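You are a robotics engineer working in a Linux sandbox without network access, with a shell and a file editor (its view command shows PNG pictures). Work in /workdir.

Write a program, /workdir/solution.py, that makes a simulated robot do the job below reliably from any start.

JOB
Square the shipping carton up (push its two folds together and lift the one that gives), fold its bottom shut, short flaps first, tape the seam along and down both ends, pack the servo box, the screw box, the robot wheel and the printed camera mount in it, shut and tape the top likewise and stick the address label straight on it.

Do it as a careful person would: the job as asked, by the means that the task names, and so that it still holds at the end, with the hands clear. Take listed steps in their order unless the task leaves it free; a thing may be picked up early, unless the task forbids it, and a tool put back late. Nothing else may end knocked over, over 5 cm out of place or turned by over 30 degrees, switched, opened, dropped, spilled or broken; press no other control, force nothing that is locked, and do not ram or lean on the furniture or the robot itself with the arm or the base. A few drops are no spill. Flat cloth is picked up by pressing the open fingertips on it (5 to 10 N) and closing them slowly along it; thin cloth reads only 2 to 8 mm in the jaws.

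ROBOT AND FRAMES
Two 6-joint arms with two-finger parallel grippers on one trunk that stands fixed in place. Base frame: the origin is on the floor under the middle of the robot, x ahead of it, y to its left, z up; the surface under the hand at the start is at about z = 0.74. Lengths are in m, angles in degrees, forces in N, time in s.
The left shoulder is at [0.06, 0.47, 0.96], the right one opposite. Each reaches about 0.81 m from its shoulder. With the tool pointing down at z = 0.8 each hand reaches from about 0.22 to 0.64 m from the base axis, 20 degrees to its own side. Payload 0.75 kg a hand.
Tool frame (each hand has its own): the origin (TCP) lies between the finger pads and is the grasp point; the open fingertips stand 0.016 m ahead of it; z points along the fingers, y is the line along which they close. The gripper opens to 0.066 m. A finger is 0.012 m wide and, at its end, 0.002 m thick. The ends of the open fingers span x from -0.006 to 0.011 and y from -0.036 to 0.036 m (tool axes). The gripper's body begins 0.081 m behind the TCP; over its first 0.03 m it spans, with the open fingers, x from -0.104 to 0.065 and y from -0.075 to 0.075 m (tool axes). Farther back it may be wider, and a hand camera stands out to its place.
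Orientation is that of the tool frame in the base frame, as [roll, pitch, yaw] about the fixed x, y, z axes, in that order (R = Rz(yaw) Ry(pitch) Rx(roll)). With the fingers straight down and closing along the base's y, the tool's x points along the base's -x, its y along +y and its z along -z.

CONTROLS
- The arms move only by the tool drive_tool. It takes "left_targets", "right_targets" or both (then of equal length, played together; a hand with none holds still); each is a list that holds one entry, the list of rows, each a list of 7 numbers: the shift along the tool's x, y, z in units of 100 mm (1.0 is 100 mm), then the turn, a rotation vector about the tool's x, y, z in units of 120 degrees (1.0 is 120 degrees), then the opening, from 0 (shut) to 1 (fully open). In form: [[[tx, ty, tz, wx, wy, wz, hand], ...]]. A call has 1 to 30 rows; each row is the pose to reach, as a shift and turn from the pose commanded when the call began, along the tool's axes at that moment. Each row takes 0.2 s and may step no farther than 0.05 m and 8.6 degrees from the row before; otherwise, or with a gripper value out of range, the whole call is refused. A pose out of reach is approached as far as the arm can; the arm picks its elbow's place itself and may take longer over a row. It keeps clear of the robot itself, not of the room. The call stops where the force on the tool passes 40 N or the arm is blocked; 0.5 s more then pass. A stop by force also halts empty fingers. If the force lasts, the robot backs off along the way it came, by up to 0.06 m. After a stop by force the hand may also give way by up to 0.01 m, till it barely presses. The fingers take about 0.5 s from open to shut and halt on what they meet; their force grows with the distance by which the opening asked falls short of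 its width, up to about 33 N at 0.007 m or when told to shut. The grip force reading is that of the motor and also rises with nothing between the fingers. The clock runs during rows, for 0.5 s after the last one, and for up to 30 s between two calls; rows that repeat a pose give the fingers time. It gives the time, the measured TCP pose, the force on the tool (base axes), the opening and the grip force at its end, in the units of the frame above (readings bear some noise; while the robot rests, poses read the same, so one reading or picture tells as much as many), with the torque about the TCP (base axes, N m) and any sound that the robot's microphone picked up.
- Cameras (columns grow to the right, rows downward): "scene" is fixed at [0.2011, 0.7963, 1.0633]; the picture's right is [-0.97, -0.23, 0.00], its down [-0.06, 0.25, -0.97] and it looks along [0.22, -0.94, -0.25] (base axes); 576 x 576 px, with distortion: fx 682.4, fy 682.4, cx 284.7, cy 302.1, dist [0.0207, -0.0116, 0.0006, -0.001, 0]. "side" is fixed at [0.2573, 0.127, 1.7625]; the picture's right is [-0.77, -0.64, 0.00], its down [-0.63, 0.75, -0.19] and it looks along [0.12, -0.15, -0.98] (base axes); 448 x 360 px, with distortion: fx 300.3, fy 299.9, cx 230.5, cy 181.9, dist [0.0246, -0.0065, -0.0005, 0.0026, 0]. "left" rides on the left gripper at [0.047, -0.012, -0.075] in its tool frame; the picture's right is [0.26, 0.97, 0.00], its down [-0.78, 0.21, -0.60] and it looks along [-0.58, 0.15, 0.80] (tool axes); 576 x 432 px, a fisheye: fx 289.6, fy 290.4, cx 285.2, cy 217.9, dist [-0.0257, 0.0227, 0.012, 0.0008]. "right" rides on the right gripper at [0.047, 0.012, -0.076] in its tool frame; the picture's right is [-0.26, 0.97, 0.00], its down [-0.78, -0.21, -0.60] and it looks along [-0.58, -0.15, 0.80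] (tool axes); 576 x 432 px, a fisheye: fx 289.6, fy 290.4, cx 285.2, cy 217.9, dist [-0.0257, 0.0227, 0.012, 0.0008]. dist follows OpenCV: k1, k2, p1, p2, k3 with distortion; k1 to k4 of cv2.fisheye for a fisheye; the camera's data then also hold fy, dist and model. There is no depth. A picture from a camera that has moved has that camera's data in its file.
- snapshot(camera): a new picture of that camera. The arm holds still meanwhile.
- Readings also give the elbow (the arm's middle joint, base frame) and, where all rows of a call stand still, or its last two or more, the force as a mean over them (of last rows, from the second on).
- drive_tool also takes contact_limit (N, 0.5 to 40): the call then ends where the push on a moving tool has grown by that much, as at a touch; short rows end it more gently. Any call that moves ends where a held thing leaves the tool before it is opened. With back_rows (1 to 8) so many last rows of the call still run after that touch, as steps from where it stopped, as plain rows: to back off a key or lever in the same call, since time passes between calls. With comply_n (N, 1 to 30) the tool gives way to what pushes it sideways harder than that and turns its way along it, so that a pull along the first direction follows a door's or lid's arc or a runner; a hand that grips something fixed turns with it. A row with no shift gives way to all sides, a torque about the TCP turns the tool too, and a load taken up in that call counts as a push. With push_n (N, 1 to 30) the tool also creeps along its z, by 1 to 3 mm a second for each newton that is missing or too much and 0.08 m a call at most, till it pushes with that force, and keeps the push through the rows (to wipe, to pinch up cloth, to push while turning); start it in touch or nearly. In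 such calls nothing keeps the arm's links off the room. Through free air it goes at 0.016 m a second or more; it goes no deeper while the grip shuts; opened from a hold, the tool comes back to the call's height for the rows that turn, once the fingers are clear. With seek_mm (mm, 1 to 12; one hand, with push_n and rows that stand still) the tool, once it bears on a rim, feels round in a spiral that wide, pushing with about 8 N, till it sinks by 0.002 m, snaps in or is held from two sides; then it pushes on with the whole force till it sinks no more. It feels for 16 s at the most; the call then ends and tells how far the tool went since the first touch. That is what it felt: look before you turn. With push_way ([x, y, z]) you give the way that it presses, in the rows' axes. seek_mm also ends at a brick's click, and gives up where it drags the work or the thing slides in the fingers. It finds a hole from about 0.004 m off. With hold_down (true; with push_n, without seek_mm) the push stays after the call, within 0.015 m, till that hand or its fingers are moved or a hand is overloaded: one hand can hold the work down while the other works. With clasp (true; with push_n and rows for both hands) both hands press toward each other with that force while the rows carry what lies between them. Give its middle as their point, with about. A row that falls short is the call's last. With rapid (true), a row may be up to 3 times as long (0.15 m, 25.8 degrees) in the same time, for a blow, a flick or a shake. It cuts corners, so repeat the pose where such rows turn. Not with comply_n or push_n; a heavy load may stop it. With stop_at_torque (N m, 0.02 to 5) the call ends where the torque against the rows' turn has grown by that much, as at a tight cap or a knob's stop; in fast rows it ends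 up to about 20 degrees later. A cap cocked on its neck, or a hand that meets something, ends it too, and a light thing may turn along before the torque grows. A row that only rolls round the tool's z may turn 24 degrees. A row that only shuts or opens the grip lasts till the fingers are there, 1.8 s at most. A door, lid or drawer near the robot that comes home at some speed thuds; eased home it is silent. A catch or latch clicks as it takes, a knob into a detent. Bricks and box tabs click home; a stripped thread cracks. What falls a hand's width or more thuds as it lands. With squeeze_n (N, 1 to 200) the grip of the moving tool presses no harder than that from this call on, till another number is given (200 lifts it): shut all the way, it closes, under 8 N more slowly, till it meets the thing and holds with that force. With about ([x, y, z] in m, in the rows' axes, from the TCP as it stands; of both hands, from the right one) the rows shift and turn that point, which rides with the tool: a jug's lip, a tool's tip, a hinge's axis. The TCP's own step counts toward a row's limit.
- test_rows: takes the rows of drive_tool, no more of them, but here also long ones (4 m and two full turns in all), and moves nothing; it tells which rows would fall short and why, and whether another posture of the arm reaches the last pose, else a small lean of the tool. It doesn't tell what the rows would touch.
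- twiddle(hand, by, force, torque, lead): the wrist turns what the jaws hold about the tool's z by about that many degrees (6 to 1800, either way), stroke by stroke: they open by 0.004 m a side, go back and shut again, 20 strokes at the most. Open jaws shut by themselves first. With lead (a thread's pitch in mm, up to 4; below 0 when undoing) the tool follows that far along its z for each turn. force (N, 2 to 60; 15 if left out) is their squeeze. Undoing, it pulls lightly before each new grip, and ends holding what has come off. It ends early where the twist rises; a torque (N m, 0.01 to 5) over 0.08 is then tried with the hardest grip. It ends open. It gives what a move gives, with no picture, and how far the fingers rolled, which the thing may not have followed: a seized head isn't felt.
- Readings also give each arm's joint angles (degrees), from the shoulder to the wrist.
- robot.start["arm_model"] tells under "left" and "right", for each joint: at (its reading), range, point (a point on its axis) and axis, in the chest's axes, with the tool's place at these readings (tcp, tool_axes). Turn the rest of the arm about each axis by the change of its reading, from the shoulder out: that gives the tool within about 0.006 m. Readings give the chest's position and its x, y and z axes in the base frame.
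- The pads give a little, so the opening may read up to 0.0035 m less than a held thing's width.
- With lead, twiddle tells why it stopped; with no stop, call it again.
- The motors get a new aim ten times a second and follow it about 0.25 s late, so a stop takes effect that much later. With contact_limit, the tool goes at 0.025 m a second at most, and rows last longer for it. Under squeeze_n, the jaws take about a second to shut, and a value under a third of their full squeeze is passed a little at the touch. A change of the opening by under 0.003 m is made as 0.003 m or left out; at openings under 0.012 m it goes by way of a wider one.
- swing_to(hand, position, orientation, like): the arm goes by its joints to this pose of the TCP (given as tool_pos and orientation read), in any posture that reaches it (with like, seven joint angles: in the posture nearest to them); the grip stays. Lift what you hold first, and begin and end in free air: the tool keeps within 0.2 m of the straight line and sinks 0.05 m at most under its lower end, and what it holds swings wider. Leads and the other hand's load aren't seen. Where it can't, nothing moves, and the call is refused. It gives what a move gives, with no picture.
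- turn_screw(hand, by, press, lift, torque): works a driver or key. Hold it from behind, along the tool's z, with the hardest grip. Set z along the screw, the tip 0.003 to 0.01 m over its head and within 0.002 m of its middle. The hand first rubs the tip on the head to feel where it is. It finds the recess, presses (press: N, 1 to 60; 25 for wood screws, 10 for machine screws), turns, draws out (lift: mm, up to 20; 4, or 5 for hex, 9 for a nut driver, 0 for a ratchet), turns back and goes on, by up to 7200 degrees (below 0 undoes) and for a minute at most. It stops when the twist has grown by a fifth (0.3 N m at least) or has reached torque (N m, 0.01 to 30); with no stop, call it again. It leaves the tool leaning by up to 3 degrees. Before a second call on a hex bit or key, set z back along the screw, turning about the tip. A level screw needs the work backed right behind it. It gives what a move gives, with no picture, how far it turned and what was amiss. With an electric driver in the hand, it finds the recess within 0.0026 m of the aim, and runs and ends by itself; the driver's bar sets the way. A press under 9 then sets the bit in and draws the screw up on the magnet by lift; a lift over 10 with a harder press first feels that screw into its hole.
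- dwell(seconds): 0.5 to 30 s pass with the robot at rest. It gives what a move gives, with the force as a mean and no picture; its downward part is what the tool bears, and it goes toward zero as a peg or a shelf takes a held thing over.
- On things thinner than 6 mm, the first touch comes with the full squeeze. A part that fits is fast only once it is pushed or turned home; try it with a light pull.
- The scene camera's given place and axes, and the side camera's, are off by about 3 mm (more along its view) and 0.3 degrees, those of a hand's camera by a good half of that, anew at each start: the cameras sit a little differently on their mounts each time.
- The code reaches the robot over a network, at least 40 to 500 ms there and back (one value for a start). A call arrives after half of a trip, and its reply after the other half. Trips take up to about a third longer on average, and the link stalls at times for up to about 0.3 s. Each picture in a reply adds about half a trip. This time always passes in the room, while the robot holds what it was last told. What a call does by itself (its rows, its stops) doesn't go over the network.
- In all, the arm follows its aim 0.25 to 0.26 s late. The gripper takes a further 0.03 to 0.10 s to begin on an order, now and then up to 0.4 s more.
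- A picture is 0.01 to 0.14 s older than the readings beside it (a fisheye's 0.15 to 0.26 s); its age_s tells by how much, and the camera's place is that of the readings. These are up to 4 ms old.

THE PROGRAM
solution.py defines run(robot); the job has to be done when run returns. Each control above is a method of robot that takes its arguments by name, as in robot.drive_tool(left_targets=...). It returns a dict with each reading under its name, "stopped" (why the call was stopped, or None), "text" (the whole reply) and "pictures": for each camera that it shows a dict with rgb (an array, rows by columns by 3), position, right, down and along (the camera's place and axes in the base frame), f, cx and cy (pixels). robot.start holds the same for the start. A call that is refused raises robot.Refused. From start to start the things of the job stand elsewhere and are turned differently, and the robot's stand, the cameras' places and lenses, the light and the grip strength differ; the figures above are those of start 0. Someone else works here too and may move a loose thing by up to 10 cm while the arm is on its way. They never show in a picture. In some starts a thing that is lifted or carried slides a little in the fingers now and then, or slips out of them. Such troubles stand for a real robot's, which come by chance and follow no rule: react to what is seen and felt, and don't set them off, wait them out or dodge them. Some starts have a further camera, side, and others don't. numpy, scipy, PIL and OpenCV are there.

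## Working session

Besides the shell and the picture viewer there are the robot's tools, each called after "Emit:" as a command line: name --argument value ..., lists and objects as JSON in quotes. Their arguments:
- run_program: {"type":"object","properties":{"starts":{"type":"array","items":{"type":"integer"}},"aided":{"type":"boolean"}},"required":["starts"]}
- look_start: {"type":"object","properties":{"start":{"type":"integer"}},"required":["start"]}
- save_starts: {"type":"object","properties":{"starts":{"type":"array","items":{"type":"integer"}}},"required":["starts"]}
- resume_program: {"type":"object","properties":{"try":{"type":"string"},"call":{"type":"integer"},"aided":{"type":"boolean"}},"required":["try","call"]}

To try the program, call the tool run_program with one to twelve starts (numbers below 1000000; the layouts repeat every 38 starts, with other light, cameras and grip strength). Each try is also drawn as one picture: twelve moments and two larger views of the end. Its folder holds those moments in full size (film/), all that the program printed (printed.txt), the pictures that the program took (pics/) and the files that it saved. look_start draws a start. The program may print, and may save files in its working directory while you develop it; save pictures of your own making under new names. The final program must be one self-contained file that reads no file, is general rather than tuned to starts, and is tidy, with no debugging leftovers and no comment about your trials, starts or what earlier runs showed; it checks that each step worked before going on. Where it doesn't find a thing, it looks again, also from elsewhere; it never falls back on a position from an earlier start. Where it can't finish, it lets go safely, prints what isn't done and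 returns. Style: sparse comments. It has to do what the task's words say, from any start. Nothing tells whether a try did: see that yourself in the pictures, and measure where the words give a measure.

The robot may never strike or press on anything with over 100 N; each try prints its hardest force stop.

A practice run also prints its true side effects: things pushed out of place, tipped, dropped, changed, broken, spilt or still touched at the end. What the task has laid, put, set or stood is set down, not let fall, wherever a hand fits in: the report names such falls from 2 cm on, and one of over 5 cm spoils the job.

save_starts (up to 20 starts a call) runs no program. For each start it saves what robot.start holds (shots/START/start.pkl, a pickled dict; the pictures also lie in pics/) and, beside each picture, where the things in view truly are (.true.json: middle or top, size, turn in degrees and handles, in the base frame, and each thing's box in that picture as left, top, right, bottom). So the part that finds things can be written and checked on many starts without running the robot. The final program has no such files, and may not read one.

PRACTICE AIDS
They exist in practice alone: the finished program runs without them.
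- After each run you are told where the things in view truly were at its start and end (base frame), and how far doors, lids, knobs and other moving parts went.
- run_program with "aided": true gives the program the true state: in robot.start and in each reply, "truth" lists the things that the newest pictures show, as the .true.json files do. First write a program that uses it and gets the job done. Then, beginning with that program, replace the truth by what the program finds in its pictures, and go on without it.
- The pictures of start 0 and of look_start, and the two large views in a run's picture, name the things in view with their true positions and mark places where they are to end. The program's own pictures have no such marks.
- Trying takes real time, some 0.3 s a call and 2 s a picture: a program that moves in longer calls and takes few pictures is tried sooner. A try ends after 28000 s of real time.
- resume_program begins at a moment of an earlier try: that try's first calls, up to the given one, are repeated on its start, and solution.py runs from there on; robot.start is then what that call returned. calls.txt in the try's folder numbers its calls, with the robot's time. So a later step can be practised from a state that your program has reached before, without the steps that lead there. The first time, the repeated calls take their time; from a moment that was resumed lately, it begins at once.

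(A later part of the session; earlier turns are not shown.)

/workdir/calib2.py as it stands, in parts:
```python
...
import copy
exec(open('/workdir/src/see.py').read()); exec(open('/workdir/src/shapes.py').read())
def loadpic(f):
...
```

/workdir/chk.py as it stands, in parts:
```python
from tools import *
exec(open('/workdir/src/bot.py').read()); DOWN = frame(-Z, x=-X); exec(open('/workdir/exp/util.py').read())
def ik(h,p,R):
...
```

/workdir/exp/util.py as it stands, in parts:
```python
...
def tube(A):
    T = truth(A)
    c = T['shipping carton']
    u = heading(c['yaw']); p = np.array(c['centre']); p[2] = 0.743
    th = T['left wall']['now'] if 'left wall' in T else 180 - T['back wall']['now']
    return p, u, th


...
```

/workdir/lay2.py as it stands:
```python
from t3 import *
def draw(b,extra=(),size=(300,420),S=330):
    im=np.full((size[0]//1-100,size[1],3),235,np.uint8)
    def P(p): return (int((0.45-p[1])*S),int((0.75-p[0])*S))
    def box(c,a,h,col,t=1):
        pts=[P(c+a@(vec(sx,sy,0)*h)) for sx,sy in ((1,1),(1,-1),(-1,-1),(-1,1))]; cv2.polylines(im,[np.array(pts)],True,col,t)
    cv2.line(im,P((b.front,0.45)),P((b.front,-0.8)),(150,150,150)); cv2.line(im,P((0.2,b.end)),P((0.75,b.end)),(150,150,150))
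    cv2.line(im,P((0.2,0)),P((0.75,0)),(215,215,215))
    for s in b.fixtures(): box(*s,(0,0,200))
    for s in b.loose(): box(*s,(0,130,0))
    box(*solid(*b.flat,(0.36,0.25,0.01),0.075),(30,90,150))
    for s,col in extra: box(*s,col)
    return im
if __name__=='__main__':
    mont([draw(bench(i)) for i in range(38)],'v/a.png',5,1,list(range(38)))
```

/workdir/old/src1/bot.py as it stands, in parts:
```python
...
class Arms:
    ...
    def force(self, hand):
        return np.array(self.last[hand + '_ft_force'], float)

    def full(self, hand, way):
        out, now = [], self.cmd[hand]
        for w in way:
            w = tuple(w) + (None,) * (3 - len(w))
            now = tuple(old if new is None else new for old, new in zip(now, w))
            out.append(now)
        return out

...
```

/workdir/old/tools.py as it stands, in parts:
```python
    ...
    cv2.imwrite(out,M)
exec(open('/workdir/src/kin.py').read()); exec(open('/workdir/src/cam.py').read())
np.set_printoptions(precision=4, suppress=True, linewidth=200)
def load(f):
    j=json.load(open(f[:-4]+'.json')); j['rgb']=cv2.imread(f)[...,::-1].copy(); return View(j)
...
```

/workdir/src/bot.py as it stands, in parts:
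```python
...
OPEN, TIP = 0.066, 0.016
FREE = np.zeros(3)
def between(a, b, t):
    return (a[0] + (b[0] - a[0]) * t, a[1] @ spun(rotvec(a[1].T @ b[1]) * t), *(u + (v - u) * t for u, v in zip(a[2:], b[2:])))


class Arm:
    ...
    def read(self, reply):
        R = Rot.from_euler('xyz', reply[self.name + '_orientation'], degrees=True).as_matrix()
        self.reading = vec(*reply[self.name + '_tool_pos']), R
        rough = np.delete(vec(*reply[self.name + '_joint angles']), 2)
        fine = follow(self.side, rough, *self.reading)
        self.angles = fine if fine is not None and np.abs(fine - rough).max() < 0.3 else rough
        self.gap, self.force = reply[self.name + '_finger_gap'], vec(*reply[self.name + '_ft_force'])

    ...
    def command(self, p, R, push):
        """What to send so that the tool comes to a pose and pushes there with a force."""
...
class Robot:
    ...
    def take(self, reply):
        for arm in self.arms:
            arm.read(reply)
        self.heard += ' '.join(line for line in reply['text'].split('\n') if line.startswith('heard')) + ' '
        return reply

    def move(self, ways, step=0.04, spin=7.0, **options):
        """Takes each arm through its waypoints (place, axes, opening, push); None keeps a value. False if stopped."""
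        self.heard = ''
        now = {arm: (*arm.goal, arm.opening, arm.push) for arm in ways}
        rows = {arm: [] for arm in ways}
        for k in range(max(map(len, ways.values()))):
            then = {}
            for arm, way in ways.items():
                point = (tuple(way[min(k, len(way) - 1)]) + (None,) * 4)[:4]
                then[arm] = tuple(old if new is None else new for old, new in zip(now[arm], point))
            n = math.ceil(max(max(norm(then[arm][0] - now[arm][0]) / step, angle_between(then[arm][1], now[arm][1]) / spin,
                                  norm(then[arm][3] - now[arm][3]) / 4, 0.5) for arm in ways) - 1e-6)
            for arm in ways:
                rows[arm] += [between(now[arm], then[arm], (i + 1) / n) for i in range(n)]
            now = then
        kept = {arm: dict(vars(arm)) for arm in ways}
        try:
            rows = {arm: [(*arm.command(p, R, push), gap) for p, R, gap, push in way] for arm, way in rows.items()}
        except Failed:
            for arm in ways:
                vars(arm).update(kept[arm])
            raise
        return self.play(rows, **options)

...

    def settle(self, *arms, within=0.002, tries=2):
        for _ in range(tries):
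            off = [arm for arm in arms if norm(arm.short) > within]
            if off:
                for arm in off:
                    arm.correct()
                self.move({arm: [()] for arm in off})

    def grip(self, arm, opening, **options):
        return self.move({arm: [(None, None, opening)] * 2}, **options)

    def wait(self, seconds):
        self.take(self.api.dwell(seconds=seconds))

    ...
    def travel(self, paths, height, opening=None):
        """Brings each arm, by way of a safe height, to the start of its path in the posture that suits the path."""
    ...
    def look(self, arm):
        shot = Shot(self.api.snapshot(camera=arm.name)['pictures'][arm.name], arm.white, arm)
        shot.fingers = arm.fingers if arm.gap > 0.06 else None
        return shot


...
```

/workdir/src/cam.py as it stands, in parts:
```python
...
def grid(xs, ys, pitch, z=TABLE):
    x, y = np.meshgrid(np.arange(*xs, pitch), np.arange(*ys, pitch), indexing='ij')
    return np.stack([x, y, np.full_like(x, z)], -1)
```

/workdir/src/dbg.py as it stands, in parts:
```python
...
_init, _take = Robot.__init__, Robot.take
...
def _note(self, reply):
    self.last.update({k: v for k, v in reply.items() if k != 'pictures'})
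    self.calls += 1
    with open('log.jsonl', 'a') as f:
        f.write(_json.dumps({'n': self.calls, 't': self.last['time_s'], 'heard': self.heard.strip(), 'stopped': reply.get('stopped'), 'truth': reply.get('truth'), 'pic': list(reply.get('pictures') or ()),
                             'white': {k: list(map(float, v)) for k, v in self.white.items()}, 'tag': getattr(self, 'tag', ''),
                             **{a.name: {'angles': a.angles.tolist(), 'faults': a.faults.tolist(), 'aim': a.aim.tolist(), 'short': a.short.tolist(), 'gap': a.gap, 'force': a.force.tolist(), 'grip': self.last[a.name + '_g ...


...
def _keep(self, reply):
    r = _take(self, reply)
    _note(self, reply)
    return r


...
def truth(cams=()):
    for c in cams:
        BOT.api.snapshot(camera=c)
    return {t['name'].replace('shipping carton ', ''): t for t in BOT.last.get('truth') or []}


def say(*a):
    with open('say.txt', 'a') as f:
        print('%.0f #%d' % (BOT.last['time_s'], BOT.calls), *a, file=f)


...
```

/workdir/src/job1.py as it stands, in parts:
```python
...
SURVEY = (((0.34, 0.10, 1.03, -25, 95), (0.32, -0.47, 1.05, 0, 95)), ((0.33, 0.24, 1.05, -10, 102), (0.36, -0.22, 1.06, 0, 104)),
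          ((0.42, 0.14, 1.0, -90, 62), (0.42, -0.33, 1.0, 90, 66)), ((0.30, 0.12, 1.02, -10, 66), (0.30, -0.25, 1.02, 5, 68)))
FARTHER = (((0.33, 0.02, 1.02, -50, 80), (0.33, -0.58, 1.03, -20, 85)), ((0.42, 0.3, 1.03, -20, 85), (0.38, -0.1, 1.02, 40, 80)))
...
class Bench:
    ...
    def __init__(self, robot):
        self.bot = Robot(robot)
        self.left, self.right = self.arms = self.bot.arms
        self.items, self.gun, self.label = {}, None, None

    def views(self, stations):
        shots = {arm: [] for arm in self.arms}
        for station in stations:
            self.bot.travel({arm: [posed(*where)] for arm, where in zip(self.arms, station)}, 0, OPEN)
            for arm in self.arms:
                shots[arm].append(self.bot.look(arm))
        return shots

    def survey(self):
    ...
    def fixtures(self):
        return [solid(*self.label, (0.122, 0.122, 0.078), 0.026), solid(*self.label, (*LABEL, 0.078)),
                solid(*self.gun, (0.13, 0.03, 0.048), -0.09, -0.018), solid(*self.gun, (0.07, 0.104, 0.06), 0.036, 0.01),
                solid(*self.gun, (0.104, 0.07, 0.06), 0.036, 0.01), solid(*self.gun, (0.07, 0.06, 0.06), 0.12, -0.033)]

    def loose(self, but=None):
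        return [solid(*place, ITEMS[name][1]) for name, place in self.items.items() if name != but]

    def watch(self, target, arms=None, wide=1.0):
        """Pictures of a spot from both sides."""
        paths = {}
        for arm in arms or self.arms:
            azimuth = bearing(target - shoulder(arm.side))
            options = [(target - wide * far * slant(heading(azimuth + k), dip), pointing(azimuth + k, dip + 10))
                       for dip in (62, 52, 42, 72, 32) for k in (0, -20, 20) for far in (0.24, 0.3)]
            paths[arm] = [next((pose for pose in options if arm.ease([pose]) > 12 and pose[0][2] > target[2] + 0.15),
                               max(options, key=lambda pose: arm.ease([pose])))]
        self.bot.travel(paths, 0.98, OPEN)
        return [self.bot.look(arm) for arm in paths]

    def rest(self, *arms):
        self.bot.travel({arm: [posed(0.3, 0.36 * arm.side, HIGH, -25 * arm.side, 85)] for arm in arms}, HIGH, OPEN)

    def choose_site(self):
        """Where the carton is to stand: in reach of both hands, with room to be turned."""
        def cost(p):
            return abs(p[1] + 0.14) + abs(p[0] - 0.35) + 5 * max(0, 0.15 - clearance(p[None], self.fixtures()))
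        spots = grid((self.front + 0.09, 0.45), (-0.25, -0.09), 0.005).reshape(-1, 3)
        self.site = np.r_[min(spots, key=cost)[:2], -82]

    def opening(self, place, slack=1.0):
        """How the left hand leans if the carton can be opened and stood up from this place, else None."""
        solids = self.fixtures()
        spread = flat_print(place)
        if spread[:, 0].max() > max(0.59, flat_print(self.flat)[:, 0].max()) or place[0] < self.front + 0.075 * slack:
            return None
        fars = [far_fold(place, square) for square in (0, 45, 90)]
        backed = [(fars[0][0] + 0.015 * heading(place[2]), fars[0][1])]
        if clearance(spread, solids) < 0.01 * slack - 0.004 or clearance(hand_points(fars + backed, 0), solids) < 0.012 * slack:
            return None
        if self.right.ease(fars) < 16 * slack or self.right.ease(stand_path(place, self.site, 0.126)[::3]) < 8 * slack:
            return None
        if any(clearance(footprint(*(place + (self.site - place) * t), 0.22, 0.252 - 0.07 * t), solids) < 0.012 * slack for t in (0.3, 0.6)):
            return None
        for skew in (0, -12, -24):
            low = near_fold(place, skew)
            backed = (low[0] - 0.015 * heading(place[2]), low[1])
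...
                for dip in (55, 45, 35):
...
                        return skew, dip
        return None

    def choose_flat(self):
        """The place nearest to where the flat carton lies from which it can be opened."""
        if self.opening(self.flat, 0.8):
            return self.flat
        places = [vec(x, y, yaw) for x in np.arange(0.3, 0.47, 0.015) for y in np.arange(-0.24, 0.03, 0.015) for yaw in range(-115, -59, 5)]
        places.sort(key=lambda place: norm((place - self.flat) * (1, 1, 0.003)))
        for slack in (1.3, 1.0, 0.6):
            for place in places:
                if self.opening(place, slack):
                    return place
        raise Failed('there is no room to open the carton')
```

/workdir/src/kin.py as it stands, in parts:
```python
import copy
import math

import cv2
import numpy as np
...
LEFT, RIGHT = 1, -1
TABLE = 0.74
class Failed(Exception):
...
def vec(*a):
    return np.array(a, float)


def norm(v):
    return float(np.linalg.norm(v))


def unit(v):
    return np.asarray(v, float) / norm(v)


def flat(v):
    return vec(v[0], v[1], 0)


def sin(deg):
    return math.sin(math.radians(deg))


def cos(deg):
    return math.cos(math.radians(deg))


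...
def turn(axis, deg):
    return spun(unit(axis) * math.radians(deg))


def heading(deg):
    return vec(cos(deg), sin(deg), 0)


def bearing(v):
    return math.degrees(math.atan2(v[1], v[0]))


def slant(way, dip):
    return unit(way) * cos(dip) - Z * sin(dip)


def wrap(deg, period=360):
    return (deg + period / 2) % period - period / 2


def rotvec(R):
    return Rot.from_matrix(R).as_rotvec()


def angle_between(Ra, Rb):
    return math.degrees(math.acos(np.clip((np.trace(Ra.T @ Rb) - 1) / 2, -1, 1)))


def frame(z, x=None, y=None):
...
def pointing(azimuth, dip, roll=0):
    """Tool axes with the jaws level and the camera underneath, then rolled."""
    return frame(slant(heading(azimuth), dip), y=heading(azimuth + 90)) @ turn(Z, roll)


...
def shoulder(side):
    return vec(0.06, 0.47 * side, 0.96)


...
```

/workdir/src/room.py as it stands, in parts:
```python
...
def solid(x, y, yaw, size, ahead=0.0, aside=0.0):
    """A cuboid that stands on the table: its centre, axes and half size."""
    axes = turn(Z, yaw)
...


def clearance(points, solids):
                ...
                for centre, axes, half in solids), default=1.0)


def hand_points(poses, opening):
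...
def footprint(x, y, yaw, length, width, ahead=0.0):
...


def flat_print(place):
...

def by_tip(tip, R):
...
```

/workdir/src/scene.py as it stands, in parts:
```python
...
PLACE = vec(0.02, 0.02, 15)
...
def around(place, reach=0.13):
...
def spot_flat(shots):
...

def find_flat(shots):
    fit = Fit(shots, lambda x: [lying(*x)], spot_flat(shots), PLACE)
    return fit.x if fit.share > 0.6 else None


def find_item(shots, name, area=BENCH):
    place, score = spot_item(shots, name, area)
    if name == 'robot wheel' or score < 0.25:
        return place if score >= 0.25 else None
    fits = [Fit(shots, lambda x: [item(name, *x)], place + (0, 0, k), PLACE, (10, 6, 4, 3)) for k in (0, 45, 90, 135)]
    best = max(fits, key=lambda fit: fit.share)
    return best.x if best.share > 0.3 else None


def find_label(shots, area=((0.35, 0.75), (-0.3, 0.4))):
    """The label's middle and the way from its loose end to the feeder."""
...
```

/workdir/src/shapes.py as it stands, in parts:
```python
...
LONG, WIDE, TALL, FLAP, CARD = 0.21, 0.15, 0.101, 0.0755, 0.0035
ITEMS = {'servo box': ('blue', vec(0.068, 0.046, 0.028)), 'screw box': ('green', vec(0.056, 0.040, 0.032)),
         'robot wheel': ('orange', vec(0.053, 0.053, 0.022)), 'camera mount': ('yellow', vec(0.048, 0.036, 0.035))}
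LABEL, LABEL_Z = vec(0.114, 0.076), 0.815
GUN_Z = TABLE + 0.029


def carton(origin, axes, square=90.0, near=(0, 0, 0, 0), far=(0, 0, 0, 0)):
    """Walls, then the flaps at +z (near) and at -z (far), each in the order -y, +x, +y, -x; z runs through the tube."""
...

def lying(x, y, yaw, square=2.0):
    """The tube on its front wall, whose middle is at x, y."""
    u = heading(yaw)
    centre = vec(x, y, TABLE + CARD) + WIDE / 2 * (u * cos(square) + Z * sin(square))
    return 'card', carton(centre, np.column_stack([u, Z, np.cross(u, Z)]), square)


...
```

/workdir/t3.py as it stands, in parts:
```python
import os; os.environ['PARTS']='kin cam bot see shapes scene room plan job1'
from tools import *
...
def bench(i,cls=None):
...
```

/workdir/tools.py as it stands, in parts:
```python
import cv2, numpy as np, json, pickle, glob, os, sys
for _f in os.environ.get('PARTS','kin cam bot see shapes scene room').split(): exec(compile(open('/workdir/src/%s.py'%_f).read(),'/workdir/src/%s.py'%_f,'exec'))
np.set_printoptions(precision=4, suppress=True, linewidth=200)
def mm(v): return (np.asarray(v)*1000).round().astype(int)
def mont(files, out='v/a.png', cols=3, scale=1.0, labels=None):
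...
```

```bash
cd /workdir && cat runs/007_start1/printed.txt | cut -c1-170 | sed 's/gap=0.0000//; s/bbf.*bw=/bw=/; s/ftf.*//; s/ q=.*//' | head -64; grep -h "the commanded pose" runs/0*/printed.txt | sed 's/.*stopped in row/stopped in row/' | cut -c1-260 | sort | uniq -c | sort -rn | head -5
```

```text
[swing] t=3.3
   l p=[0.3632 0.084  0.8113] lag=[-0.3 -1.1  1.8] dR=0.4 F=[ 1.8 -0.4  3.5] 
[swing] t=4.9
   r p=[ 0.453  -0.3143  0.8138] lag=[1.5 0.6 2. ] dR=0.7 F=[2.5 1.  2.9] 
touch -0.0020064327086238842 0.0013430759518047175
[in 0.000] t=20.6
   l p=[0.3607 0.0859 0.751 ] lag=[ 2.2 -3.   3.1] dR=0.8 F=[-5.5  7.  11.1] 
   r p=[ 0.453  -0.3149  0.7574] lag=[1.5 1.2 3.7] dR=0.7 F=[-0.6 -1.1  7.3] 
    carton [0.392, -0.043, 0.742] yaw -77.0 tilt 0 bw=178 
[in 0.010] t=21.8
   l p=[0.3637 0.0802 0.7533] lag=[0. 0. 0.] dR=0.0 F=[ 2.4 -2.3 -0.3] 
   r p=[ 0.4525 -0.3142  0.7578] lag=[0. 0. 0.] dR=0.0 F=[-1.2  0.9  0.3] 
   stops so far: 1, the hardest at 40 N | stopped in row 1 (left hand): the force on the tool passed its limit at 40 N (the readings are from after the stop); the command
    carton [0.392, -0.043, 0.742] yaw -77.0 tilt 0 bw=178 
[in 0.020] t=22.8
   l p=[0.3666 0.0694 0.7526] lag=[ 0.8 -6.   1.5] dR=0.5 F=[-6.5  6.6  4.8] 
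   r p=[ 0.4487 -0.298   0.7595] lag=[1.3 3.8 1.6] dR=0.2 F=[-4.8 -2.5  0.1] 
   stops so far: 1, the hardest at 40 N
    carton [0.392, -0.043, 0.742] yaw -77.0 tilt 0 bw=178 
[in 0.025] t=23.7
   l p=[0.37   0.067  0.7525] lag=[-1.4 -8.5  1.6] dR=0.7 F=[-7.6 10.5  7.4] 
   r p=[ 0.4502 -0.3002  0.7599] lag=[-1.3 10.9  1.2] dR=1.0 F=[-5.1 -5.3  0.8] 
   stops so far: 1, the hardest at 40 N
    carton [0.395, -0.045, 0.742] yaw -77.0 tilt 0 bw=178 
[in 0.030] t=24.5
   l p=[0.3733 0.0646 0.7526] lag=[ -3.6 -11.    1.5] dR=0.8 F=[-10.4  13.9  11. ] 
   r p=[ 0.4518 -0.3029  0.76  ] lag=[-4.1 18.5  1.1] dR=1.8 F=[-3.  -8.1  1.1] 
   stops so far: 1, the hardest at 40 N
    carton [0.398, -0.047, 0.742] yaw -78.0 tilt 0 bw=178 
[in 0.035] t=25.4
   l p=[0.3758 0.0629 0.7527] lag=[ -5.  -14.1   1.4] dR=1.1 F=[-10.6  16.2  11.1] 
   r p=[ 0.4539 -0.3043  0.7606] lag=[-7.3 24.7  0.5] dR=2.5 F=[ -4.4 -11.3   1.5] 
   stops so far: 1, the hardest at 40 N
    carton [0.4, -0.049, 0.742] yaw -78.0 tilt 0 bw=178 
[in 0.040] t=26.2
   l p=[0.3787 0.0606 0.7526] lag=[ -6.8 -16.7   1.5] dR=1.2 F=[-12.5  21.   14.1] 
   r p=[ 0.4558 -0.3065  0.7612] lag=[-10.3  31.8  -0.1] dR=3.3 F=[ -4.6 -14.5   3.2] 
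   stops so far: 1, the hardest at 40 N
    carton [0.403, -0.051, 0.742] yaw -78.0 tilt 0 bw=178 
[in 0.045] t=27.0
   l p=[0.3817 0.0581 0.7525] lag=[ -8.6 -19.1   1.6] dR=1.3 F=[-14.5  25.6  18.8] 
   r p=[ 0.458  -0.309   0.7616] lag=[-13.6  39.2  -0.5] dR=4.2 F=[ -4.5 -17.1   3. ] 
   stops so far: 1, the hardest at 40 N
    carton [0.406, -0.053, 0.742] yaw -78.0 tilt 0 bw=177 
    carton [0.406, -0.054, 0.742] yaw -78.0 tilt 0 bw=177 
[th 3] t=28.5
   l p=[0.3822 0.0576 0.7525] lag=[ -9.1 -18.6   1.6] dR=1.3 F=[-12.4  23.3  17. ] 
   r p=[ 0.4566 -0.3099  0.762 ] lag=[-12.3  40.3   7. ] dR=4.4 F=[  1.6 -15.3  -2.1] 
   stops so far: 1, the hardest at 40 N
    carton [0.405, -0.054, 0.742] yaw -78.0 tilt 0 bw=177 
[th 6] t=29.3
   l p=[0.3826 0.0574 0.7521] lag=[ -9.5 -18.4   2. ] dR=1.3 F=[-11.7  21.9  16.3] 
   r p=[ 0.4553 -0.31    0.7668] lag=[-11.1  41.   10. ] dR=4.5 F=[  6.5 -12.7  -6.1] 
   stops so far: 1, the hardest at 40 N
    carton [0.405, -0.054, 0.742] yaw -79.0 tilt 0 bw=176 
[th 10] t=30.4
   l p=[0.3828 0.0572 0.7521] lag=[ -9.7 -18.2   2. ] dR=1.3 F=[-11.7  21.5  14.8] 
   r p=[ 0.4543 -0.3089  0.7768] lag=[-10.4  41.3  10.3] dR=4.8 F=[  4.6 -12.9  -5. ] 
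   stops so far: 1, the hardest at 40 N
    carton [0.405, -0.055, 0.742] yaw -79.0 tilt 0 bw=172 
[th 15] t=31.4
   l p=[0.3829 0.0571 0.7521] lag=[ -9.8 -18.1   2. ] dR=1.3 F=[-9.8 20.6 14.8] 
   r p=[ 0.454  -0.3066  0.7898] lag=[-10.8  41.8  10.1] dR=4.7 F=[  1.9 -13.7  -4.2] 
   stops so far: 1, the hardest at 40 N
      2 stopped in row 2 (right hand): the held thing left the tool; the commanded pose is now the measured one']
      1 stopped in row 7 (right hand): the force on the tool passed its limit at 49 N (the readings are from after the stop); the commanded pose is now the measured one']
      1 stopped in row 4 (right hand): the arm was blocked (hand on something outside); the commanded pose is now the measured one
      1 stopped in row 4 (left hand): the force on the tool passed its limit at 45 N (the readings are from after the stop); the commanded pose is now the measured one
      1 stopped in row 11 (right hand): the arm was blocked (hand on something outside); the commanded pose is now the measured one
```

```bash
cd /workdir && python3 - <<'E'
s=open('src/bot.py').read()
old=s[s.index("    def move(self, ways"):s.index("    def settle(self")]
new='''    def move(self, ways, step=0.04, spin=7.0, insist=0, **options):
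        """Takes each arm through its waypoints (place, axes, opening, push); None keeps a value. False if stopped."""
        now = {arm: (*arm.goal, arm.opening, arm.push) for arm in ways}
        rows = []
        for k in range(max(map(len, ways.values()))):
            then = {}
            for arm, way in ways.items():
                point = (tuple(way[min(k, len(way) - 1)]) + (None,) * 4)[:4]
                then[arm] = tuple(old if new is None else new for old, new in zip(now[arm], point))
            n = math.ceil(max(max(norm(then[arm][0] - now[arm][0]) / step, angle_between(then[arm][1], now[arm][1]) / spin,
                                  norm(then[arm][3] - now[arm][3]) / 4, 0.5) for arm in ways) - 1e-6)
            rows += [{arm: between(now[arm], then[arm], (i + 1) / n) for arm in ways} for i in range(n)]
            now = then
        self.heard = ''
        for _ in range(insist + 1):
            kept = {arm: dict(vars(arm)) for arm in ways}
            try:
                orders = [{arm: (*arm.command(p, R, push), gap) for arm, (p, R, gap, push) in row.items()} for row in rows]
            except Failed:
                for arm in ways:
                    vars(arm).update(kept[arm])
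                raise
            rows = rows[self.play(orders, **options):]
            if not rows:
                return True
        return False

    def play(self, orders, **options):
        """Sends the orders in steps that the controls accept; gives how many of them were carried out."""
        last = {arm: (*arm.sent, arm.opening) for arm in orders[0]}
        steps = []
        for k, order in enumerate(orders):
            n = math.ceil(max(max(norm(order[arm][0] - last[arm][0]) / 0.0495, angle_between(order[arm][1], last[arm][1]) / 8.5, 1)
                              for arm in last))
            steps += [(k, {arm: between(last[arm], order[arm], (i + 1) / n) for arm in last}) for i in range(n)]
            last = order
        size = math.ceil(len(steps) / math.ceil(len(steps) / 30))
        for i in range(0, len(steps), size):
            part, targets = steps[i:i + size], {}
            for arm in last:
                p0, R0 = arm.sent
                targets[arm.name + '_targets'] = [[
                    [*map(float, R0.T @ (p - p0) * 10), *map(float, np.degrees(rotvec(R0.T @ R)) / 120), float(np.clip(gap / OPEN, 0, 1))]
                    for p, R, gap in (row[arm] for _, row in part)]]
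            reply = self.take(self.api.drive_tool(**targets, **options))
            self.stopped = reply['stopped']
            row = re.search(r'stopped in row (\\d+)', reply['text'])
            k, reached = part[min(int(row[1]), len(part)) - 1 if row else -1]
            for arm in last:
                *arm.sent, arm.opening = reached[arm]
                if self.stopped:
                    arm.rest()
                elif arm.name + ' hand out of reach' in reply['text']:
                    arm.sent = arm.reading
            if self.stopped:
                return k
        return len(orders)

'''
s=s.replace(old,new)
open('src/bot.py','w').write(s)
s=open('src/kin.py').read()
s=s.replace("import copy\nimport math\n","import math\nimport re\n")
open('src/kin.py','w').write(s)

s=open('src/shapes.py').read()
s=s.replace('''def lying(x, y, yaw, square=2.0):
    """The tube on its front wall, whose middle is at x, y."""
    u = heading(yaw)
    centre = vec(x, y, TABLE + CARD) + WIDE / 2 * (u * cos(square) + Z * sin(square))
    return 'card', carton(centre, np.column_stack([u, Z, np.cross(u, Z)]), square)
''','''def lying(x, y, yaw, square=2.0, far=0):
    """The tube on its front wall, whose middle is at x, y."""
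    u = heading(yaw)
    centre = vec(x, y, TABLE + CARD) + WIDE / 2 * (u * cos(square) + Z * sin(square))
    return 'card', carton(centre, np.column_stack([u, Z, np.cross(u, Z)]), square, far=[far] * 4)


def standing(depth, x, y, yaw, square, *flaps):
    """The tube on end, with its middle at a depth over the table."""
    return 'card', carton(vec(x, y, TABLE + depth), turn(Z, yaw), square, flaps, [90 * (depth < ON_FLAPS)] * 4)
''').replace("GUN_Z = TABLE + 0.029\n","GUN_Z = TABLE + 0.029\nON_FLAPS, ON_BOTTOM = 0.126, 0.054\n")
open('src/shapes.py','w').write(s)

s=open('src/scene.py').read()
s=s.replace('''def find_flat(shots):
    fit = Fit(shots, lambda x: [lying(*x)], spot_flat(shots), PLACE)
    return fit.x if fit.share > 0.6 else None
''','''def find_flat(shots):
    fit = Fit(shots, lambda x: [lying(*x)], spot_flat(shots), PLACE)
    return fit.x if fit.share > 0.6 else None


def best_fit(shots, model, guesses, sigma, good=0.8):
    """The best of the fits from some first guesses, ending early at a good one."""
    best = None
    for guess in guesses:
        fit = Fit(shots, lambda x: [model(*x)], guess, sigma, (30, 20, 14, 9, 6, 4, 3))
        best = fit if best is None or fit.share > best.share else best
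        if best.share > good:
            break
    return best
''')
open('src/scene.py','w').write(s)

s=open('src/dbg.py').read()
s=s.replace("'white': {k: list(map(float, v)) for k, v in self.white.items()}","'white': {a.name: list(map(float, a.white)) for a in self.arms if a.white is not None}")
s=s.replace("""    r = _take(self, reply)
    _note(self, reply)
""","""    r = _take(self, reply)
    _note(self, reply)
    if reply.get('stopped'): say('STOP', str(reply['stopped'])[:90])
""")
s+='''

def mark(job, name):
    arms = {a.name: dict(vars(a)) for a in job.arms}
    own = {k: v for k, v in vars(job).items() if k not in ('bot', 'left', 'right', 'arms')}
    _pickle.dump((arms, own, BOT.calls, BOT.last), open('ck_%s.pkl' % name, 'wb'))
    say('MARK', name)


def restore(job, path):
    arms, own, BOT.calls, BOT.last = _pickle.load(open(path, 'rb'))
    for a in job.arms:
        vars(a).update(arms[a.name])
    vars(job).update(own)


def state():
    T = truth()
    c = T.get('shipping carton')
    return (c and '%s %s' % (c['centre'], c['yaw']), ' '.join('%s=%.0f' % (''.join(w[0] for w in k.split()), t['now']) for k, t in sorted(T.items()) if 'now' in t and abs(t['now']) > 1.5 and k not in ('back wall', 'right wall')))


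def hands(tag=''):
    say(tag, *('%s short %s F %s gap %.4f' % (a.name[0], mm(a.short), a.force.round(0), a.gap) for a in BOT.arms), *state(), BOT.heard.strip())
'''
open('src/dbg.py','w').write(s)
E
cat > src/plan.py <<'E'


# ----------------------------------------------------------------- planning

def grasps(name):
    """Turn against the item, dip and width of each grip on two opposite sides."""
    colour, size = ITEMS[name]
    turns = range(0, 360, 30) if colour == 'orange' else (90, 270) if colour == 'yellow' else (0, 180, 90, 270)
    return [(k, dip, size[0] if k % 180 else size[1]) for k in turns for dip in (90, 78, 66, 54, 42, 102, 114)
            if size[0] < 0.06 or k % 180 == 0]


def holding(place, grasp, floor=TABLE):
    return vec(place[0], place[1], floor + 0.021), pointing(place[2] + grasp[0], grasp[1])


def hover(pose, by=0.1):
    return pose[0] + by * unit(Z - pose[1][:, 2]), pose[1]


def moved(pose, by):
    return (pose[0] + by, *pose[1:])


def edge_on(tip, azimuth, dip, across=None):
    """Shut fingers with the flat of their tip ahead, the camera towards the robot."""
    return by_tip(tip, frame(slant(heading(azimuth), dip), x=heading(wrap(azimuth + 90, 180) + 180 if across is None else across)))


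def near_fold(place, skew, dip=55, raised=0.0):
    """The left hand at the fold that stays down; raised turns that fold up about the front wall's other end."""
    tip = vec(place[0], place[1], TABLE + 0.001) + heading(place[2]) * (LONG / 2 - 0.003 - LONG * cos(raised)) + Z * LONG * sin(raised)
    return edge_on(tip, place[2] + skew, 55 + (dip - 55) * raised / 50)


def far_fold(place, square):
    """The right hand at the fold that rises."""
    tip = vec(place[0], place[1], TABLE + 0.001) + heading(place[2]) * (LONG / 2 + 0.004 + WIDE * cos(square))
    return edge_on(tip + Z * (WIDE - 0.01) * sin(square), place[2] + 180, 80)


def stand_path(start, end, depth):
    """The hand that holds the right flap while the tube turns from its front wall onto the end that is depth from its middle."""
    path = []
    for t in np.linspace(0, 1, 10):
        x, y, yaw = start[:3] + (end - start[:3]) * t
        tip = 90 * t
        centre = vec(x, y, TABLE + 0.0785 * cos(tip) + depth * sin(tip))
        path.append((centre + 0.1068 * heading(yaw) - 0.113 * slant(heading(yaw + 90), tip), pointing(yaw + 90, 30 + tip)))
    return path


def pressing(side, places, spot, dip):
    """Shut fingers that press on one spot of the flat carton at each of its places."""
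    tips = [vec(place[0], place[1], TABLE + 0.009) + turn(Z, place[2]) @ spot for place in places]
    azimuth = bearing(tips[0] + tips[-1] - 2 * shoulder(side))
    return [edge_on(tip, azimuth, dip, azimuth - 90 * side) for tip in tips]
E
python3 - <<'E'
s=open('/workdir/src/job1.py').read()
s=s.replace("        self.items, self.gun, self.label = {}, None, None\n","        self.items, self.gun, self.label = {}, None, None\n        self.height, self.body = 0.9, []\n")
s=s.replace("self.bot.travel(paths, 0.98, OPEN)","self.bot.travel(paths, self.height, OPEN)")
s=s.replace("""        for skew in (0, -12, -24):
            low = near_fold(place, skew)
            backed = (low[0] - 0.015 * heading(place[2]), low[1])
            if self.left.ease([low]) > 14 * slack and clearance(hand_points([low, backed], 0), solids) > 0.015 * slack:
                for dip in (55, 45, 35):
                    if self.left.ease([near_fold(place, skew, raised, dip) for raised in (0, 25, 52)]) > 10 * slack:
                        return skew, dip
""","""        for skew in sorted((0, -12, -24), key=lambda skew: -min(self.left.ease([near_fold(place, skew)]), 19)):
            low = near_fold(place, skew)
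            if self.left.ease([low]) > 14 * slack and clearance(hand_points([low, moved(low, -back)], 0), solids) > 0.015 * slack:
                for dip in (55, 45, 35):
                    if self.left.ease([near_fold(place, skew, dip, raised) for raised in (0, 25, 52)]) > 10 * slack:
                        return skew, dip
""")
s=s.replace("""        backed = [(fars[0][0] + 0.015 * heading(place[2]), fars[0][1])]
""","""        back = 0.015 * heading(place[2])
""").replace("hand_points(fars + backed, 0)","hand_points(fars + [moved(fars[0], back)], 0)").replace("self.site, 0.126)","self.site, ON_FLAPS)")
s=s.replace("""        if self.opening(self.flat, 0.8):
            return self.flat
        places""","""        if self.opening(self.flat, 0.8):
            return self.flat
        places""")
open('/workdir/src/job1.py','w').write(s)
E
cat > src/job2.py <<'E'

    def obstacles(self, but=None):
        return self.fixtures() + self.loose(but) + self.body

    def grade(self, arm, poses, opening, solids):
        """One where the arm is at ease in these poses and the hand well clear, below zero where they are impossible."""
        ease = arm.ease(poses) / 12
        return min(ease, clearance(hand_points(poses, opening), solids) / 0.012 - 0.2, 1) if ease > 0 else -1

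    def plan_shift(self, arm, name, targets, floor=TABLE, solids=None):
        """The grade, grip and target with which an item is moved best."""
        best, around_it = (-1, None, None), self.obstacles(name)
        for grasp in grasps(name):
            pose, lean = holding(self.items[name], grasp), abs(grasp[1] - 90) / 200
            first = self.grade(arm, [hover(pose), pose], min(grasp[2] + 0.02, OPEN), around_it)
            for k, target in enumerate(targets):
                if first - lean - k / 500 <= max(best[0], 0):
                    break
                pose = holding(target, grasp, floor)
                second = self.grade(arm, [hover(pose), pose], grasp[2] + 0.012, around_it if solids is None else solids)
                best = max(best, (min(first, second) - lean - k / 500, grasp, target), key=lambda plan: plan[0])
        return best

    def search(self, name):
        for wide in (1.0, 1.3):
            place = find_item(self.watch(vec(*self.items[name][:2], TABLE), wide=wide), name, around(self.items[name], 0.2 * wide))
            if place is not None:
                break
        else:
            place = find_item(sum(self.views(SURVEY + FARTHER).values(), []), name, ((0.2, 0.7), (-0.6, 0.45)))
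        if place is None:
            raise Failed('the %s is not to be found' % name)
        self.items[name] = place
        self.rest(*self.arms)

    def pick(self, arm, name, grasp):
        """Looks again from close by and lifts the item; False if it is not where it was or does not come along."""
        opening = min(grasp[2] + 0.02, OPEN)
        pose = holding(self.items[name], grasp)
        self.bot.travel({arm: [hover(pose), pose]}, self.height, OPEN)
        place = find_item([self.bot.look(arm)], name, around(self.items[name]))
        if place is None:
            self.search(name)
            return False
        change = place - self.items[name]
        change[2] = 0 if name == 'robot wheel' else wrap(change[2], 180)
        self.items[name] = self.items[name] + change
        if norm(change * (1, 1, 0.001)) > 0.02:
            return False
        pose = holding(self.items[name], grasp)
        self.bot.move({arm: [(*hover(pose, 0.04), opening)]})
        self.bot.settle(arm)
        self.bot.move({arm: [pose]}, step=0.02)
        self.bot.settle(arm, within=0.003, tries=1)
        self.bot.grip(arm, 0, squeeze_n=10)
        if abs(arm.gap - grasp[2]) < 0.006 and self.bot.move({arm: [moved(pose, 0.04 * Z)]}, step=0.02) and arm.gap > grasp[2] - 0.008:
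            return True
        self.release(arm, pose, OPEN)
        return False

    def release(self, arm, pose, opening, rise=0.08):
        self.bot.move({arm: [(*pose, None)]}, step=0.02)
        self.bot.grip(arm, opening, squeeze_n=200)
        self.bot.move({arm: [moved(pose, 0.03 * Z), moved(pose, rise * Z)]}, step=0.03)

    def shift(self, arm, name, grasp, target):
        """Moves an item to another place on the table; False if it has to be tried again."""
        if not self.pick(arm, name, grasp):
            return False
        pose = holding(target, grasp)
        way = [arm.goal[0] + (pose[0] - arm.goal[0]) * t for t in np.linspace(0, 1, 12)]
        clear = clearance(np.array(way) * (1, 1, 0) + TABLE * Z, self.fixtures() + self.body[1:]) > 0.1
        if not self.bot.travel({arm: [moved(pose, 0.02 * Z), pose]}, 0.82 if clear else self.height) or arm.gap < grasp[2] - 0.008:
            self.items[name] = np.r_[arm.goal[0][:2], 0]
            self.release(arm, arm.goal, OPEN)
            self.search(name)
            return False
        self.bot.settle(arm)
        self.release(arm, pose, min(grasp[2] + 0.016, OPEN))
        self.items[name] = target
        return True

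    def make_room(self, goal):
        """Moves the items that lie where the carton or the hands have to go."""
        lean = self.opening(goal, 0.6)
        low = near_fold(goal, *lean)
        ring = [self.site[:2] + r * heading(k)[:2] for r in (0.08, 0.15) for k in range(0, 360, 12)]
        busy = np.concatenate(
            [flat_print(self.flat + (goal - self.flat) * t) for t in (np.linspace(0.2, 1, 5) if goal is not self.flat else ())]
            + [footprint(*(goal + (self.site - goal) * t), 0.24, 0.26) for t in (0.3, 0.6)]
            + [hand_points([low, moved(low, -0.03 * heading(goal[2]))], 0) - 0.015 * Z, np.c_[ring, np.full(len(ring), TABLE)]])
        spare = np.concatenate([busy, flat_print(self.flat), footprint(*self.dock, 0, 0.1, 0.1)])
        for _ in range(14):
            names = [name for name in ITEMS if clearance(busy, [solid(*self.items[name], ITEMS[name][1])]) < 0.015]
            if not names:
                return
            plans = [(*self.plan_shift(arm, name, self.parking(arm, name, spare)), arm, name) for arm in self.arms for name in names]
            grade, grasp, target, arm, name = max(plans, key=lambda plan: min(plan[0], 0.3) + plan[0] / 100 + plan[3].side / 20 * (plan[0] > 0))
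            if grade <= 0:
                break
            self.shift(arm, name, grasp, target)
            if arm is self.right:
                self.rest(arm)
        raise Failed('the items could not be moved out of the way')

    def parking(self, arm, name, spare):
        """Free places for an item, the roomiest and nearest first, each with several turns."""
        others, spots = self.fixtures() + self.loose(name), []
        for p in grid((self.front + 0.04, 0.6), (-0.2, self.end - 0.04), 0.02).reshape(-1, 3):
            room = min(clearance(p[None], others) - 0.035, np.linalg.norm(spare - p, axis=1).min() - 0.04)
            far = norm((p - shoulder(arm.side))[:2])
            if room > 0.012 and 0.22 < far < 0.62:
                spots.append((0.2 * norm(p[:2] - self.items[name][:2]) + max(0, far - 0.52) - min(room, 0.04), *p[:2]))
        return [vec(x, y, yaw) for _, x, y in sorted(spots)[:5] for yaw in range(0, 360, 30)]

    def see_flat(self, guess):
        centre = vec(guess[0], guess[1], TABLE) + WIDE / 2 * heading(guess[2])
        for wide in (1.1, 1.3):
            shots = self.watch(centre, wide=wide)
            fit = best_fit(shots, lying, (guess, spot_flat(shots)), PLACE)
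            if fit.share > 0.6:
                self.flat = fit.x
                self.body = [solid(*self.flat, (0.366, 0.252, 0.01), WIDE / 2)]
                return
        raise Failed('the flat carton is not to be seen')

    def drag(self, goal):
        """Presses on the flat carton and slides it: with both hands, or with the right alone to bring it within reach."""
        def places(lead):
            return [self.flat + (goal - self.flat) * (t, t, t ** lead) for t in np.linspace(0, 1, 7)]

        def presses(arm, way, spots):
            paths = (pressing(arm.side, way, vec(*spot, 0), dip) for dip in (75, 65, 55, 48) for spot in spots)
            return next((path for path in paths if self.grade(arm, path[::3], 0, self.fixtures() + self.loose()) > 0.8), None)

        way = max(map(places, (1, 2, 0.5)), key=lambda way: min(min(clearance(flat_print(p), self.fixtures()), 0.02) for p in way[2:]))
        left = presses(self.left, way, ((-0.07, 0), (-0.07, -0.04), (-0.08, -0.08), (-0.08, -0.105)))
        if left:
            paths = {self.left: left, self.right: presses(self.right, way, ((0.21, 0), (0.18, 0), (0.16, -0.04), (0.16, 0.04)))}
        else:
            way = [np.r_[self.flat[:2] + (goal - self.flat)[:2] * t - WIDE / 2 * (heading(self.flat[2]) - heading(goal[2]))[:2] * t, self.flat[2]]
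                   for t in np.linspace(0, 1, 7)]
            paths = {self.right: presses(self.right, way, ((WIDE / 2, 0), (WIDE / 2 + 0.03, 0)))}
            self.rest(self.left)
        if None in paths.values():
            raise Failed('the flat carton is out of reach')
        self.bot.travel({arm: [moved(path[0], 0.02 * Z)] + path for arm, path in paths.items()}, self.height, 0)
        self.bot.move({arm: [path[0], (None, None, None, -6 * Z)] + [(*pose, None, 2.5 * unit(pose[0] - before[0]) - 6 * Z)
                                                                    for before, pose in zip(path, path[1:])]
                       for arm, path in paths.items()}, step=0.012, insist=2)
        self.bot.move({arm: [(*arm.pose, None, FREE), moved(arm.pose, 0.05 * Z)] for arm in paths}, step=0.025, insist=1)
        self.see_flat(way[-1])

    def lay_out(self):
        self.survey()
        self.choose_site()
        self.body = [solid(*self.flat, (0.366, 0.252, 0.01), WIDE / 2)]
        for _ in range(6):
            goal = self.choose_flat()
            self.make_room(goal)
            before = self.flat
            self.see_flat(self.flat)
            if norm((self.flat - before) * (1, 1, 0.003)) < 0.02:
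                if goal is before and self.opening(self.flat, 0.6):
                    return
                self.drag(goal)
        raise Failed('the flat carton could not be brought within reach')
E
cat > src/job3.py <<'E'


class Job(Bench):
    def see_tube(self, guess, squares, far=0):
        """Place and squareness of the carton on its front wall."""
        for wide in (1.2, 1.45):
            shots = self.watch(vec(guess[0], guess[1], TABLE + 0.06), wide=wide)
            fit = best_fit(shots, lambda *x: lying(*x, far), [np.r_[guess[:3], square] for square in squares], np.r_[PLACE, 15])
            if fit.share > 0.55:
                return fit.x
        raise Failed('the carton is not to be seen')

    def bend(self, place):
        """Pushes the two folds together, lifts the right one and bends the walls past square, so that they stay."""
        left, right, u = self.left, self.right, heading(place[2])
        lean = self.opening(place[:3], 0.3) or (0, 45)
        out = unit(flat(vec(*place[:2], 0) - shoulder(LEFT)))
        brace = u - 0.6 * out * (out @ u)
        squares = np.r_[place[3], np.arange(4 + place[3], 80, 7), 86]
        low, arc = near_fold(place, *lean), [far_fold(place, square) for square in squares]
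        rising = [near_fold(place, *lean, raised) for raised in (5, 10, 18, 26, 34, 42, 50)]
        starts = {left: moved(low, -0.014 * u), right: moved(arc[0], 0.014 * u)}
        self.bot.travel({left: [moved(starts[left], 0.02 * Z), low] + rising, right: [moved(starts[right], 0.02 * Z)] + arc}, self.height, 0)
        self.bot.settle(left, right)
        self.bot.move({arm: [pose] for arm, pose in starts.items()}, step=0.01)
        self.bot.settle(left, right, tries=1)
        self.bot.move({left: [low], right: [arc[0]]}, step=0.007, insist=2)
        forces = np.interp(squares, (0, 15, 45, 86), (18, 17, 10, 8))
        self.bot.move({left: [(*low, None, force * brace) for force in forces],
                       right: [(*pose, None, -force * u) for force, pose in zip(forces, arc)]}, step=0.009, insist=3)
        if norm(right.short) < 0.03:
            self.bot.move({left: [(*moved(pose, 0.003 * u), None, 8 * brace) for pose in rising]}, step=0.012, insist=2)
            self.bot.wait(6)
            self.bot.move({left: [(*pose, None, 2 * brace) for pose in rising[::-1] + [moved(low, 0.004 * Z)]]}, step=0.015, insist=2)
        self.bot.move({arm: [(None, None, None, FREE), moved(arm.goal, way + 0.02 * Z), moved(arm.goal, way + 0.08 * Z)]
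                       for arm, way in ((left, -0.03 * u), (right, 0.05 * u))}, step=0.015, insist=2)

    def square_up(self):
        self.height, self.tube = 0.96, np.r_[self.flat, 0]
        for _ in range(4):
            self.bend(self.tube)
            self.tube = self.see_tube(self.tube, (85, 2, 40, 60, 20))
            if self.tube[3] > 76:
                return
        raise Failed('the carton does not stay square')

    def see_box(self, *guesses):
        """Place, squareness and flaps of the standing carton."""
        for wide in (1.15, 1.4):
            shots = self.watch(vec(*guesses[0][:2], TABLE + self.depth + 0.04), wide=wide)
            fit = best_fit(shots, lambda *x: standing(self.depth, *x), guesses, np.r_[PLACE, 5, [20] * 4])
            if fit.share > 0.55:
                self.box = fit.x
                return
        raise Failed('the carton is not to be seen')

    def stand(self, depth):
        """Takes the lying carton by its right flap and stands it with that end up."""
        arm, path = self.right, stand_path(self.tube, self.site, depth)
        before = moved(path[0], -0.05 * path[0][1][:, 2])
        self.rest(self.left)
        self.bot.travel({arm: [hover(before, 0.03)] + path}, 1.0, 0.05)
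        self.bot.move({arm: [before]})
        self.bot.settle(arm)
        self.bot.move({arm: [path[0]]}, step=0.02)
        self.bot.grip(arm, 0, squeeze_n=200)
        self.bot.move({arm: [moved(pose, 0.002 * Z) for pose in path[1:]] + path[-1:]}, step=0.02, insist=1)
        self.bot.grip(arm, 0.045)
        self.bot.move({arm: [hover(path[-1], 0.06)]}, step=0.03)
        self.depth, self.height = depth, TABLE + depth + 0.18
        self.see_box(np.r_[self.site, 90, 0, 0, 0, 0])
E
cat > src/main_dev.py <<'E'


def _wrap(cls, name, after=None):
    old = getattr(cls, name)
    def new(self, *a, **k):
        r = old(self, *a, **k)
        say(name, *(after(self, r, *a) if after else ()))
        return r
    setattr(cls, name, new)


_best_fit = best_fit
def best_fit(*a, **k):
    f = _best_fit(*a, **k)
    say('fit', f.x.round(3), 'share %.2f' % f.share, *state())
    return f


_move = Robot.move
def _moved(self, ways, *a, **k):
    r = _move(self, ways, *a, **k)
    if getattr(self, 'loud', False) and not k.get('spin') == 8: hands('  mv')
    return r
Robot.move = _moved


def stages(job, todo, ck=None):
    import traceback
    if ck: restore(job, '/workdir/runs/%s/ck_%s.pkl' % ck)
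    try:
        for name, step in todo:
            step()
            mark(job, name)
    except Exception as e:
        say('FAILED', repr(e), *traceback.format_exc().split('\n')[-8:] * (not isinstance(e, Failed)))
        print('FAILED', repr(e))
E
cat > exp/r1.py <<'E'


_wrap(Bench, 'shift', lambda s, r, arm, name, grasp, target: (r, arm.name, name, grasp, target.round(3), truth().get(name, {}).get('centre')))
_wrap(Bench, 'pick', lambda s, r, arm, name, grasp: (r, name, s.items[name].round(3), 'gap %.4f' % arm.gap))
_wrap(Bench, 'choose_flat', lambda s, r: (s.flat.round(3), '->', r.round(3)))
_wrap(Bench, 'survey', lambda s, r: (s.front, s.end))
_wrap(Job, 'bend')


def run(robot):
    job = Job(robot)
    def opened():
        job.bot.loud = True
        job.square_up()
    stages(job, [('laid', job.lay_out), ('square', opened), ('stood', lambda: job.stand(ON_FLAPS))])
E
python3 - <<'E'
s=open('/workdir/src/job1.py').read()
s=s.replace("        self.site = np.r_[min(spots, key=cost)[:2], -82]\n","        self.site = np.r_[min(spots, key=cost)[:2], -82]\n        self.dock = vec(self.front + 0.05, self.site[1] + 0.18)\n")
open('/workdir/src/job1.py','w').write(s)
E
cat > b.sh <<'E'
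#!/bin/bash
# b.sh exp/x.py : dev build
cd /workdir; ./mk.sh kin cam bot see shapes scene room plan $(ls src/job*.py) dbg main_dev "$@"
E
chmod +x b.sh; ./b.sh exp/r1.py
sed -i "s/os.environ\['PARTS'\]='kin cam bot see shapes scene room plan job1'/os.environ['PARTS']='ALL'/" t3.py
python3 - <<'E'
s=open('/workdir/tools.py').read()
s=s.replace("for _f in os.environ.get('PARTS','kin cam bot see shapes scene room').split(): exec(compile(open('/workdir/src/%s.py'%_f).read(),'/workdir/src/%s.py'%_f,'exec'))",
"open('/tmp/all.py','w').write(''.join(open(_f).read() for _f in ['/workdir/src/%s.py'%n for n in 'kin cam bot see shapes scene room plan'.split()]+sorted(glob.glob('/workdir/src/job*.py'))))\nexec(compile(open('/tmp/all.py').read(),'/tmp/all.py','exec'))")
open('/workdir/tools.py','w').write(s)
E
cat > t5.py <<'E'
from lay2 import *
ims=[]
for i in range(38):
    b=bench(i,Job); b.choose_site(); b.body=[solid(*b.flat,(0.366,0.252,0.01),WIDE/2)]; t=time.time(); moves=[]
    def shift(arm,name,grasp,target): b.items[name]=target; moves.append('%s:%s/%d'%(arm.name[0],name[:3],grasp[1]))
    b.shift=shift; b.rest=lambda *a:None
    try:
        g=b.choose_flat(); b.make_room(g); res=''
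    except Failed as e: res=str(e)
    print(i,*moves,res,'%.0fs'%(time.time()-t),end=' | ')
    ims.append(draw(b,[(solid(*g,(0.36,0.25,0.01),0.075),(200,0,0)),(solid(*b.site,(0.21,0.15,0.01)),(200,0,200))]))
mont(ims,'v/a.png',6,0.7,list(range(38)))
E
python3 t5.py
```

```text
0 l:rob/90 l:cam/54  1s | 1 l:ser/90 l:scr/90  0s | 2 l:ser/90 l:rob/90  1s | 3 l:ser/90 l:cam/90  0s | 4 l:rob/90  0s | 5 l:ser/90 l:scr/90  0s | 6 l:scr/90 l:rob/90  0s | 7 l:ser/90 l:scr/90 l:rob/90  1s | 8 l:scr/90 l:rob/66 the items could not be moved out of the way 1s | 9 l:rob/90  0s | 10 l:rob/90  0s | 11 l:ser/90  0s | 12 l:scr/90 l:ser/90  0s | 13 l:rob/78 l:scr/42  0s | 14 l:scr/90 l:ser/54  1s | 15 l:ser/90  0s | 16 l:ser/90 r:rob/66  0s | 17 l:rob/90  0s | 18 l:ser/90  4s | 19 l:rob/90 l:cam/90  0s | 20 l:scr/90 l:ser/54  0s | 21 l:ser/90 l:rob/90  1s | 22 l:ser/90 the items could not be moved out of the way 0s | 23 l:rob/90  0s | 24 there is no room to open the carton 2s | 25 l:ser/90  0s | 26 l:cam/102 l:ser/66  0s | 27 l:ser/90 l:scr/90 l:cam/90  1s | 28 l:cam/102 the items could not be moved out of the way 1s | 29 l:ser/90 l:rob/78  0s | 30 l:cam/90 l:ser/90  0s | 31 l:ser/90 l:rob/90  0s | 32 l:rob/90  0s | 33 l:ser/90 l:rob/78  0s | 34 l:scr/90 l:rob/90 l:cam/90  1s | 35 l:rob/90  0s | 36 l:cam/66  0s | 37 l:ser/90 l:scr/90 l:rob/90  1s | 
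```

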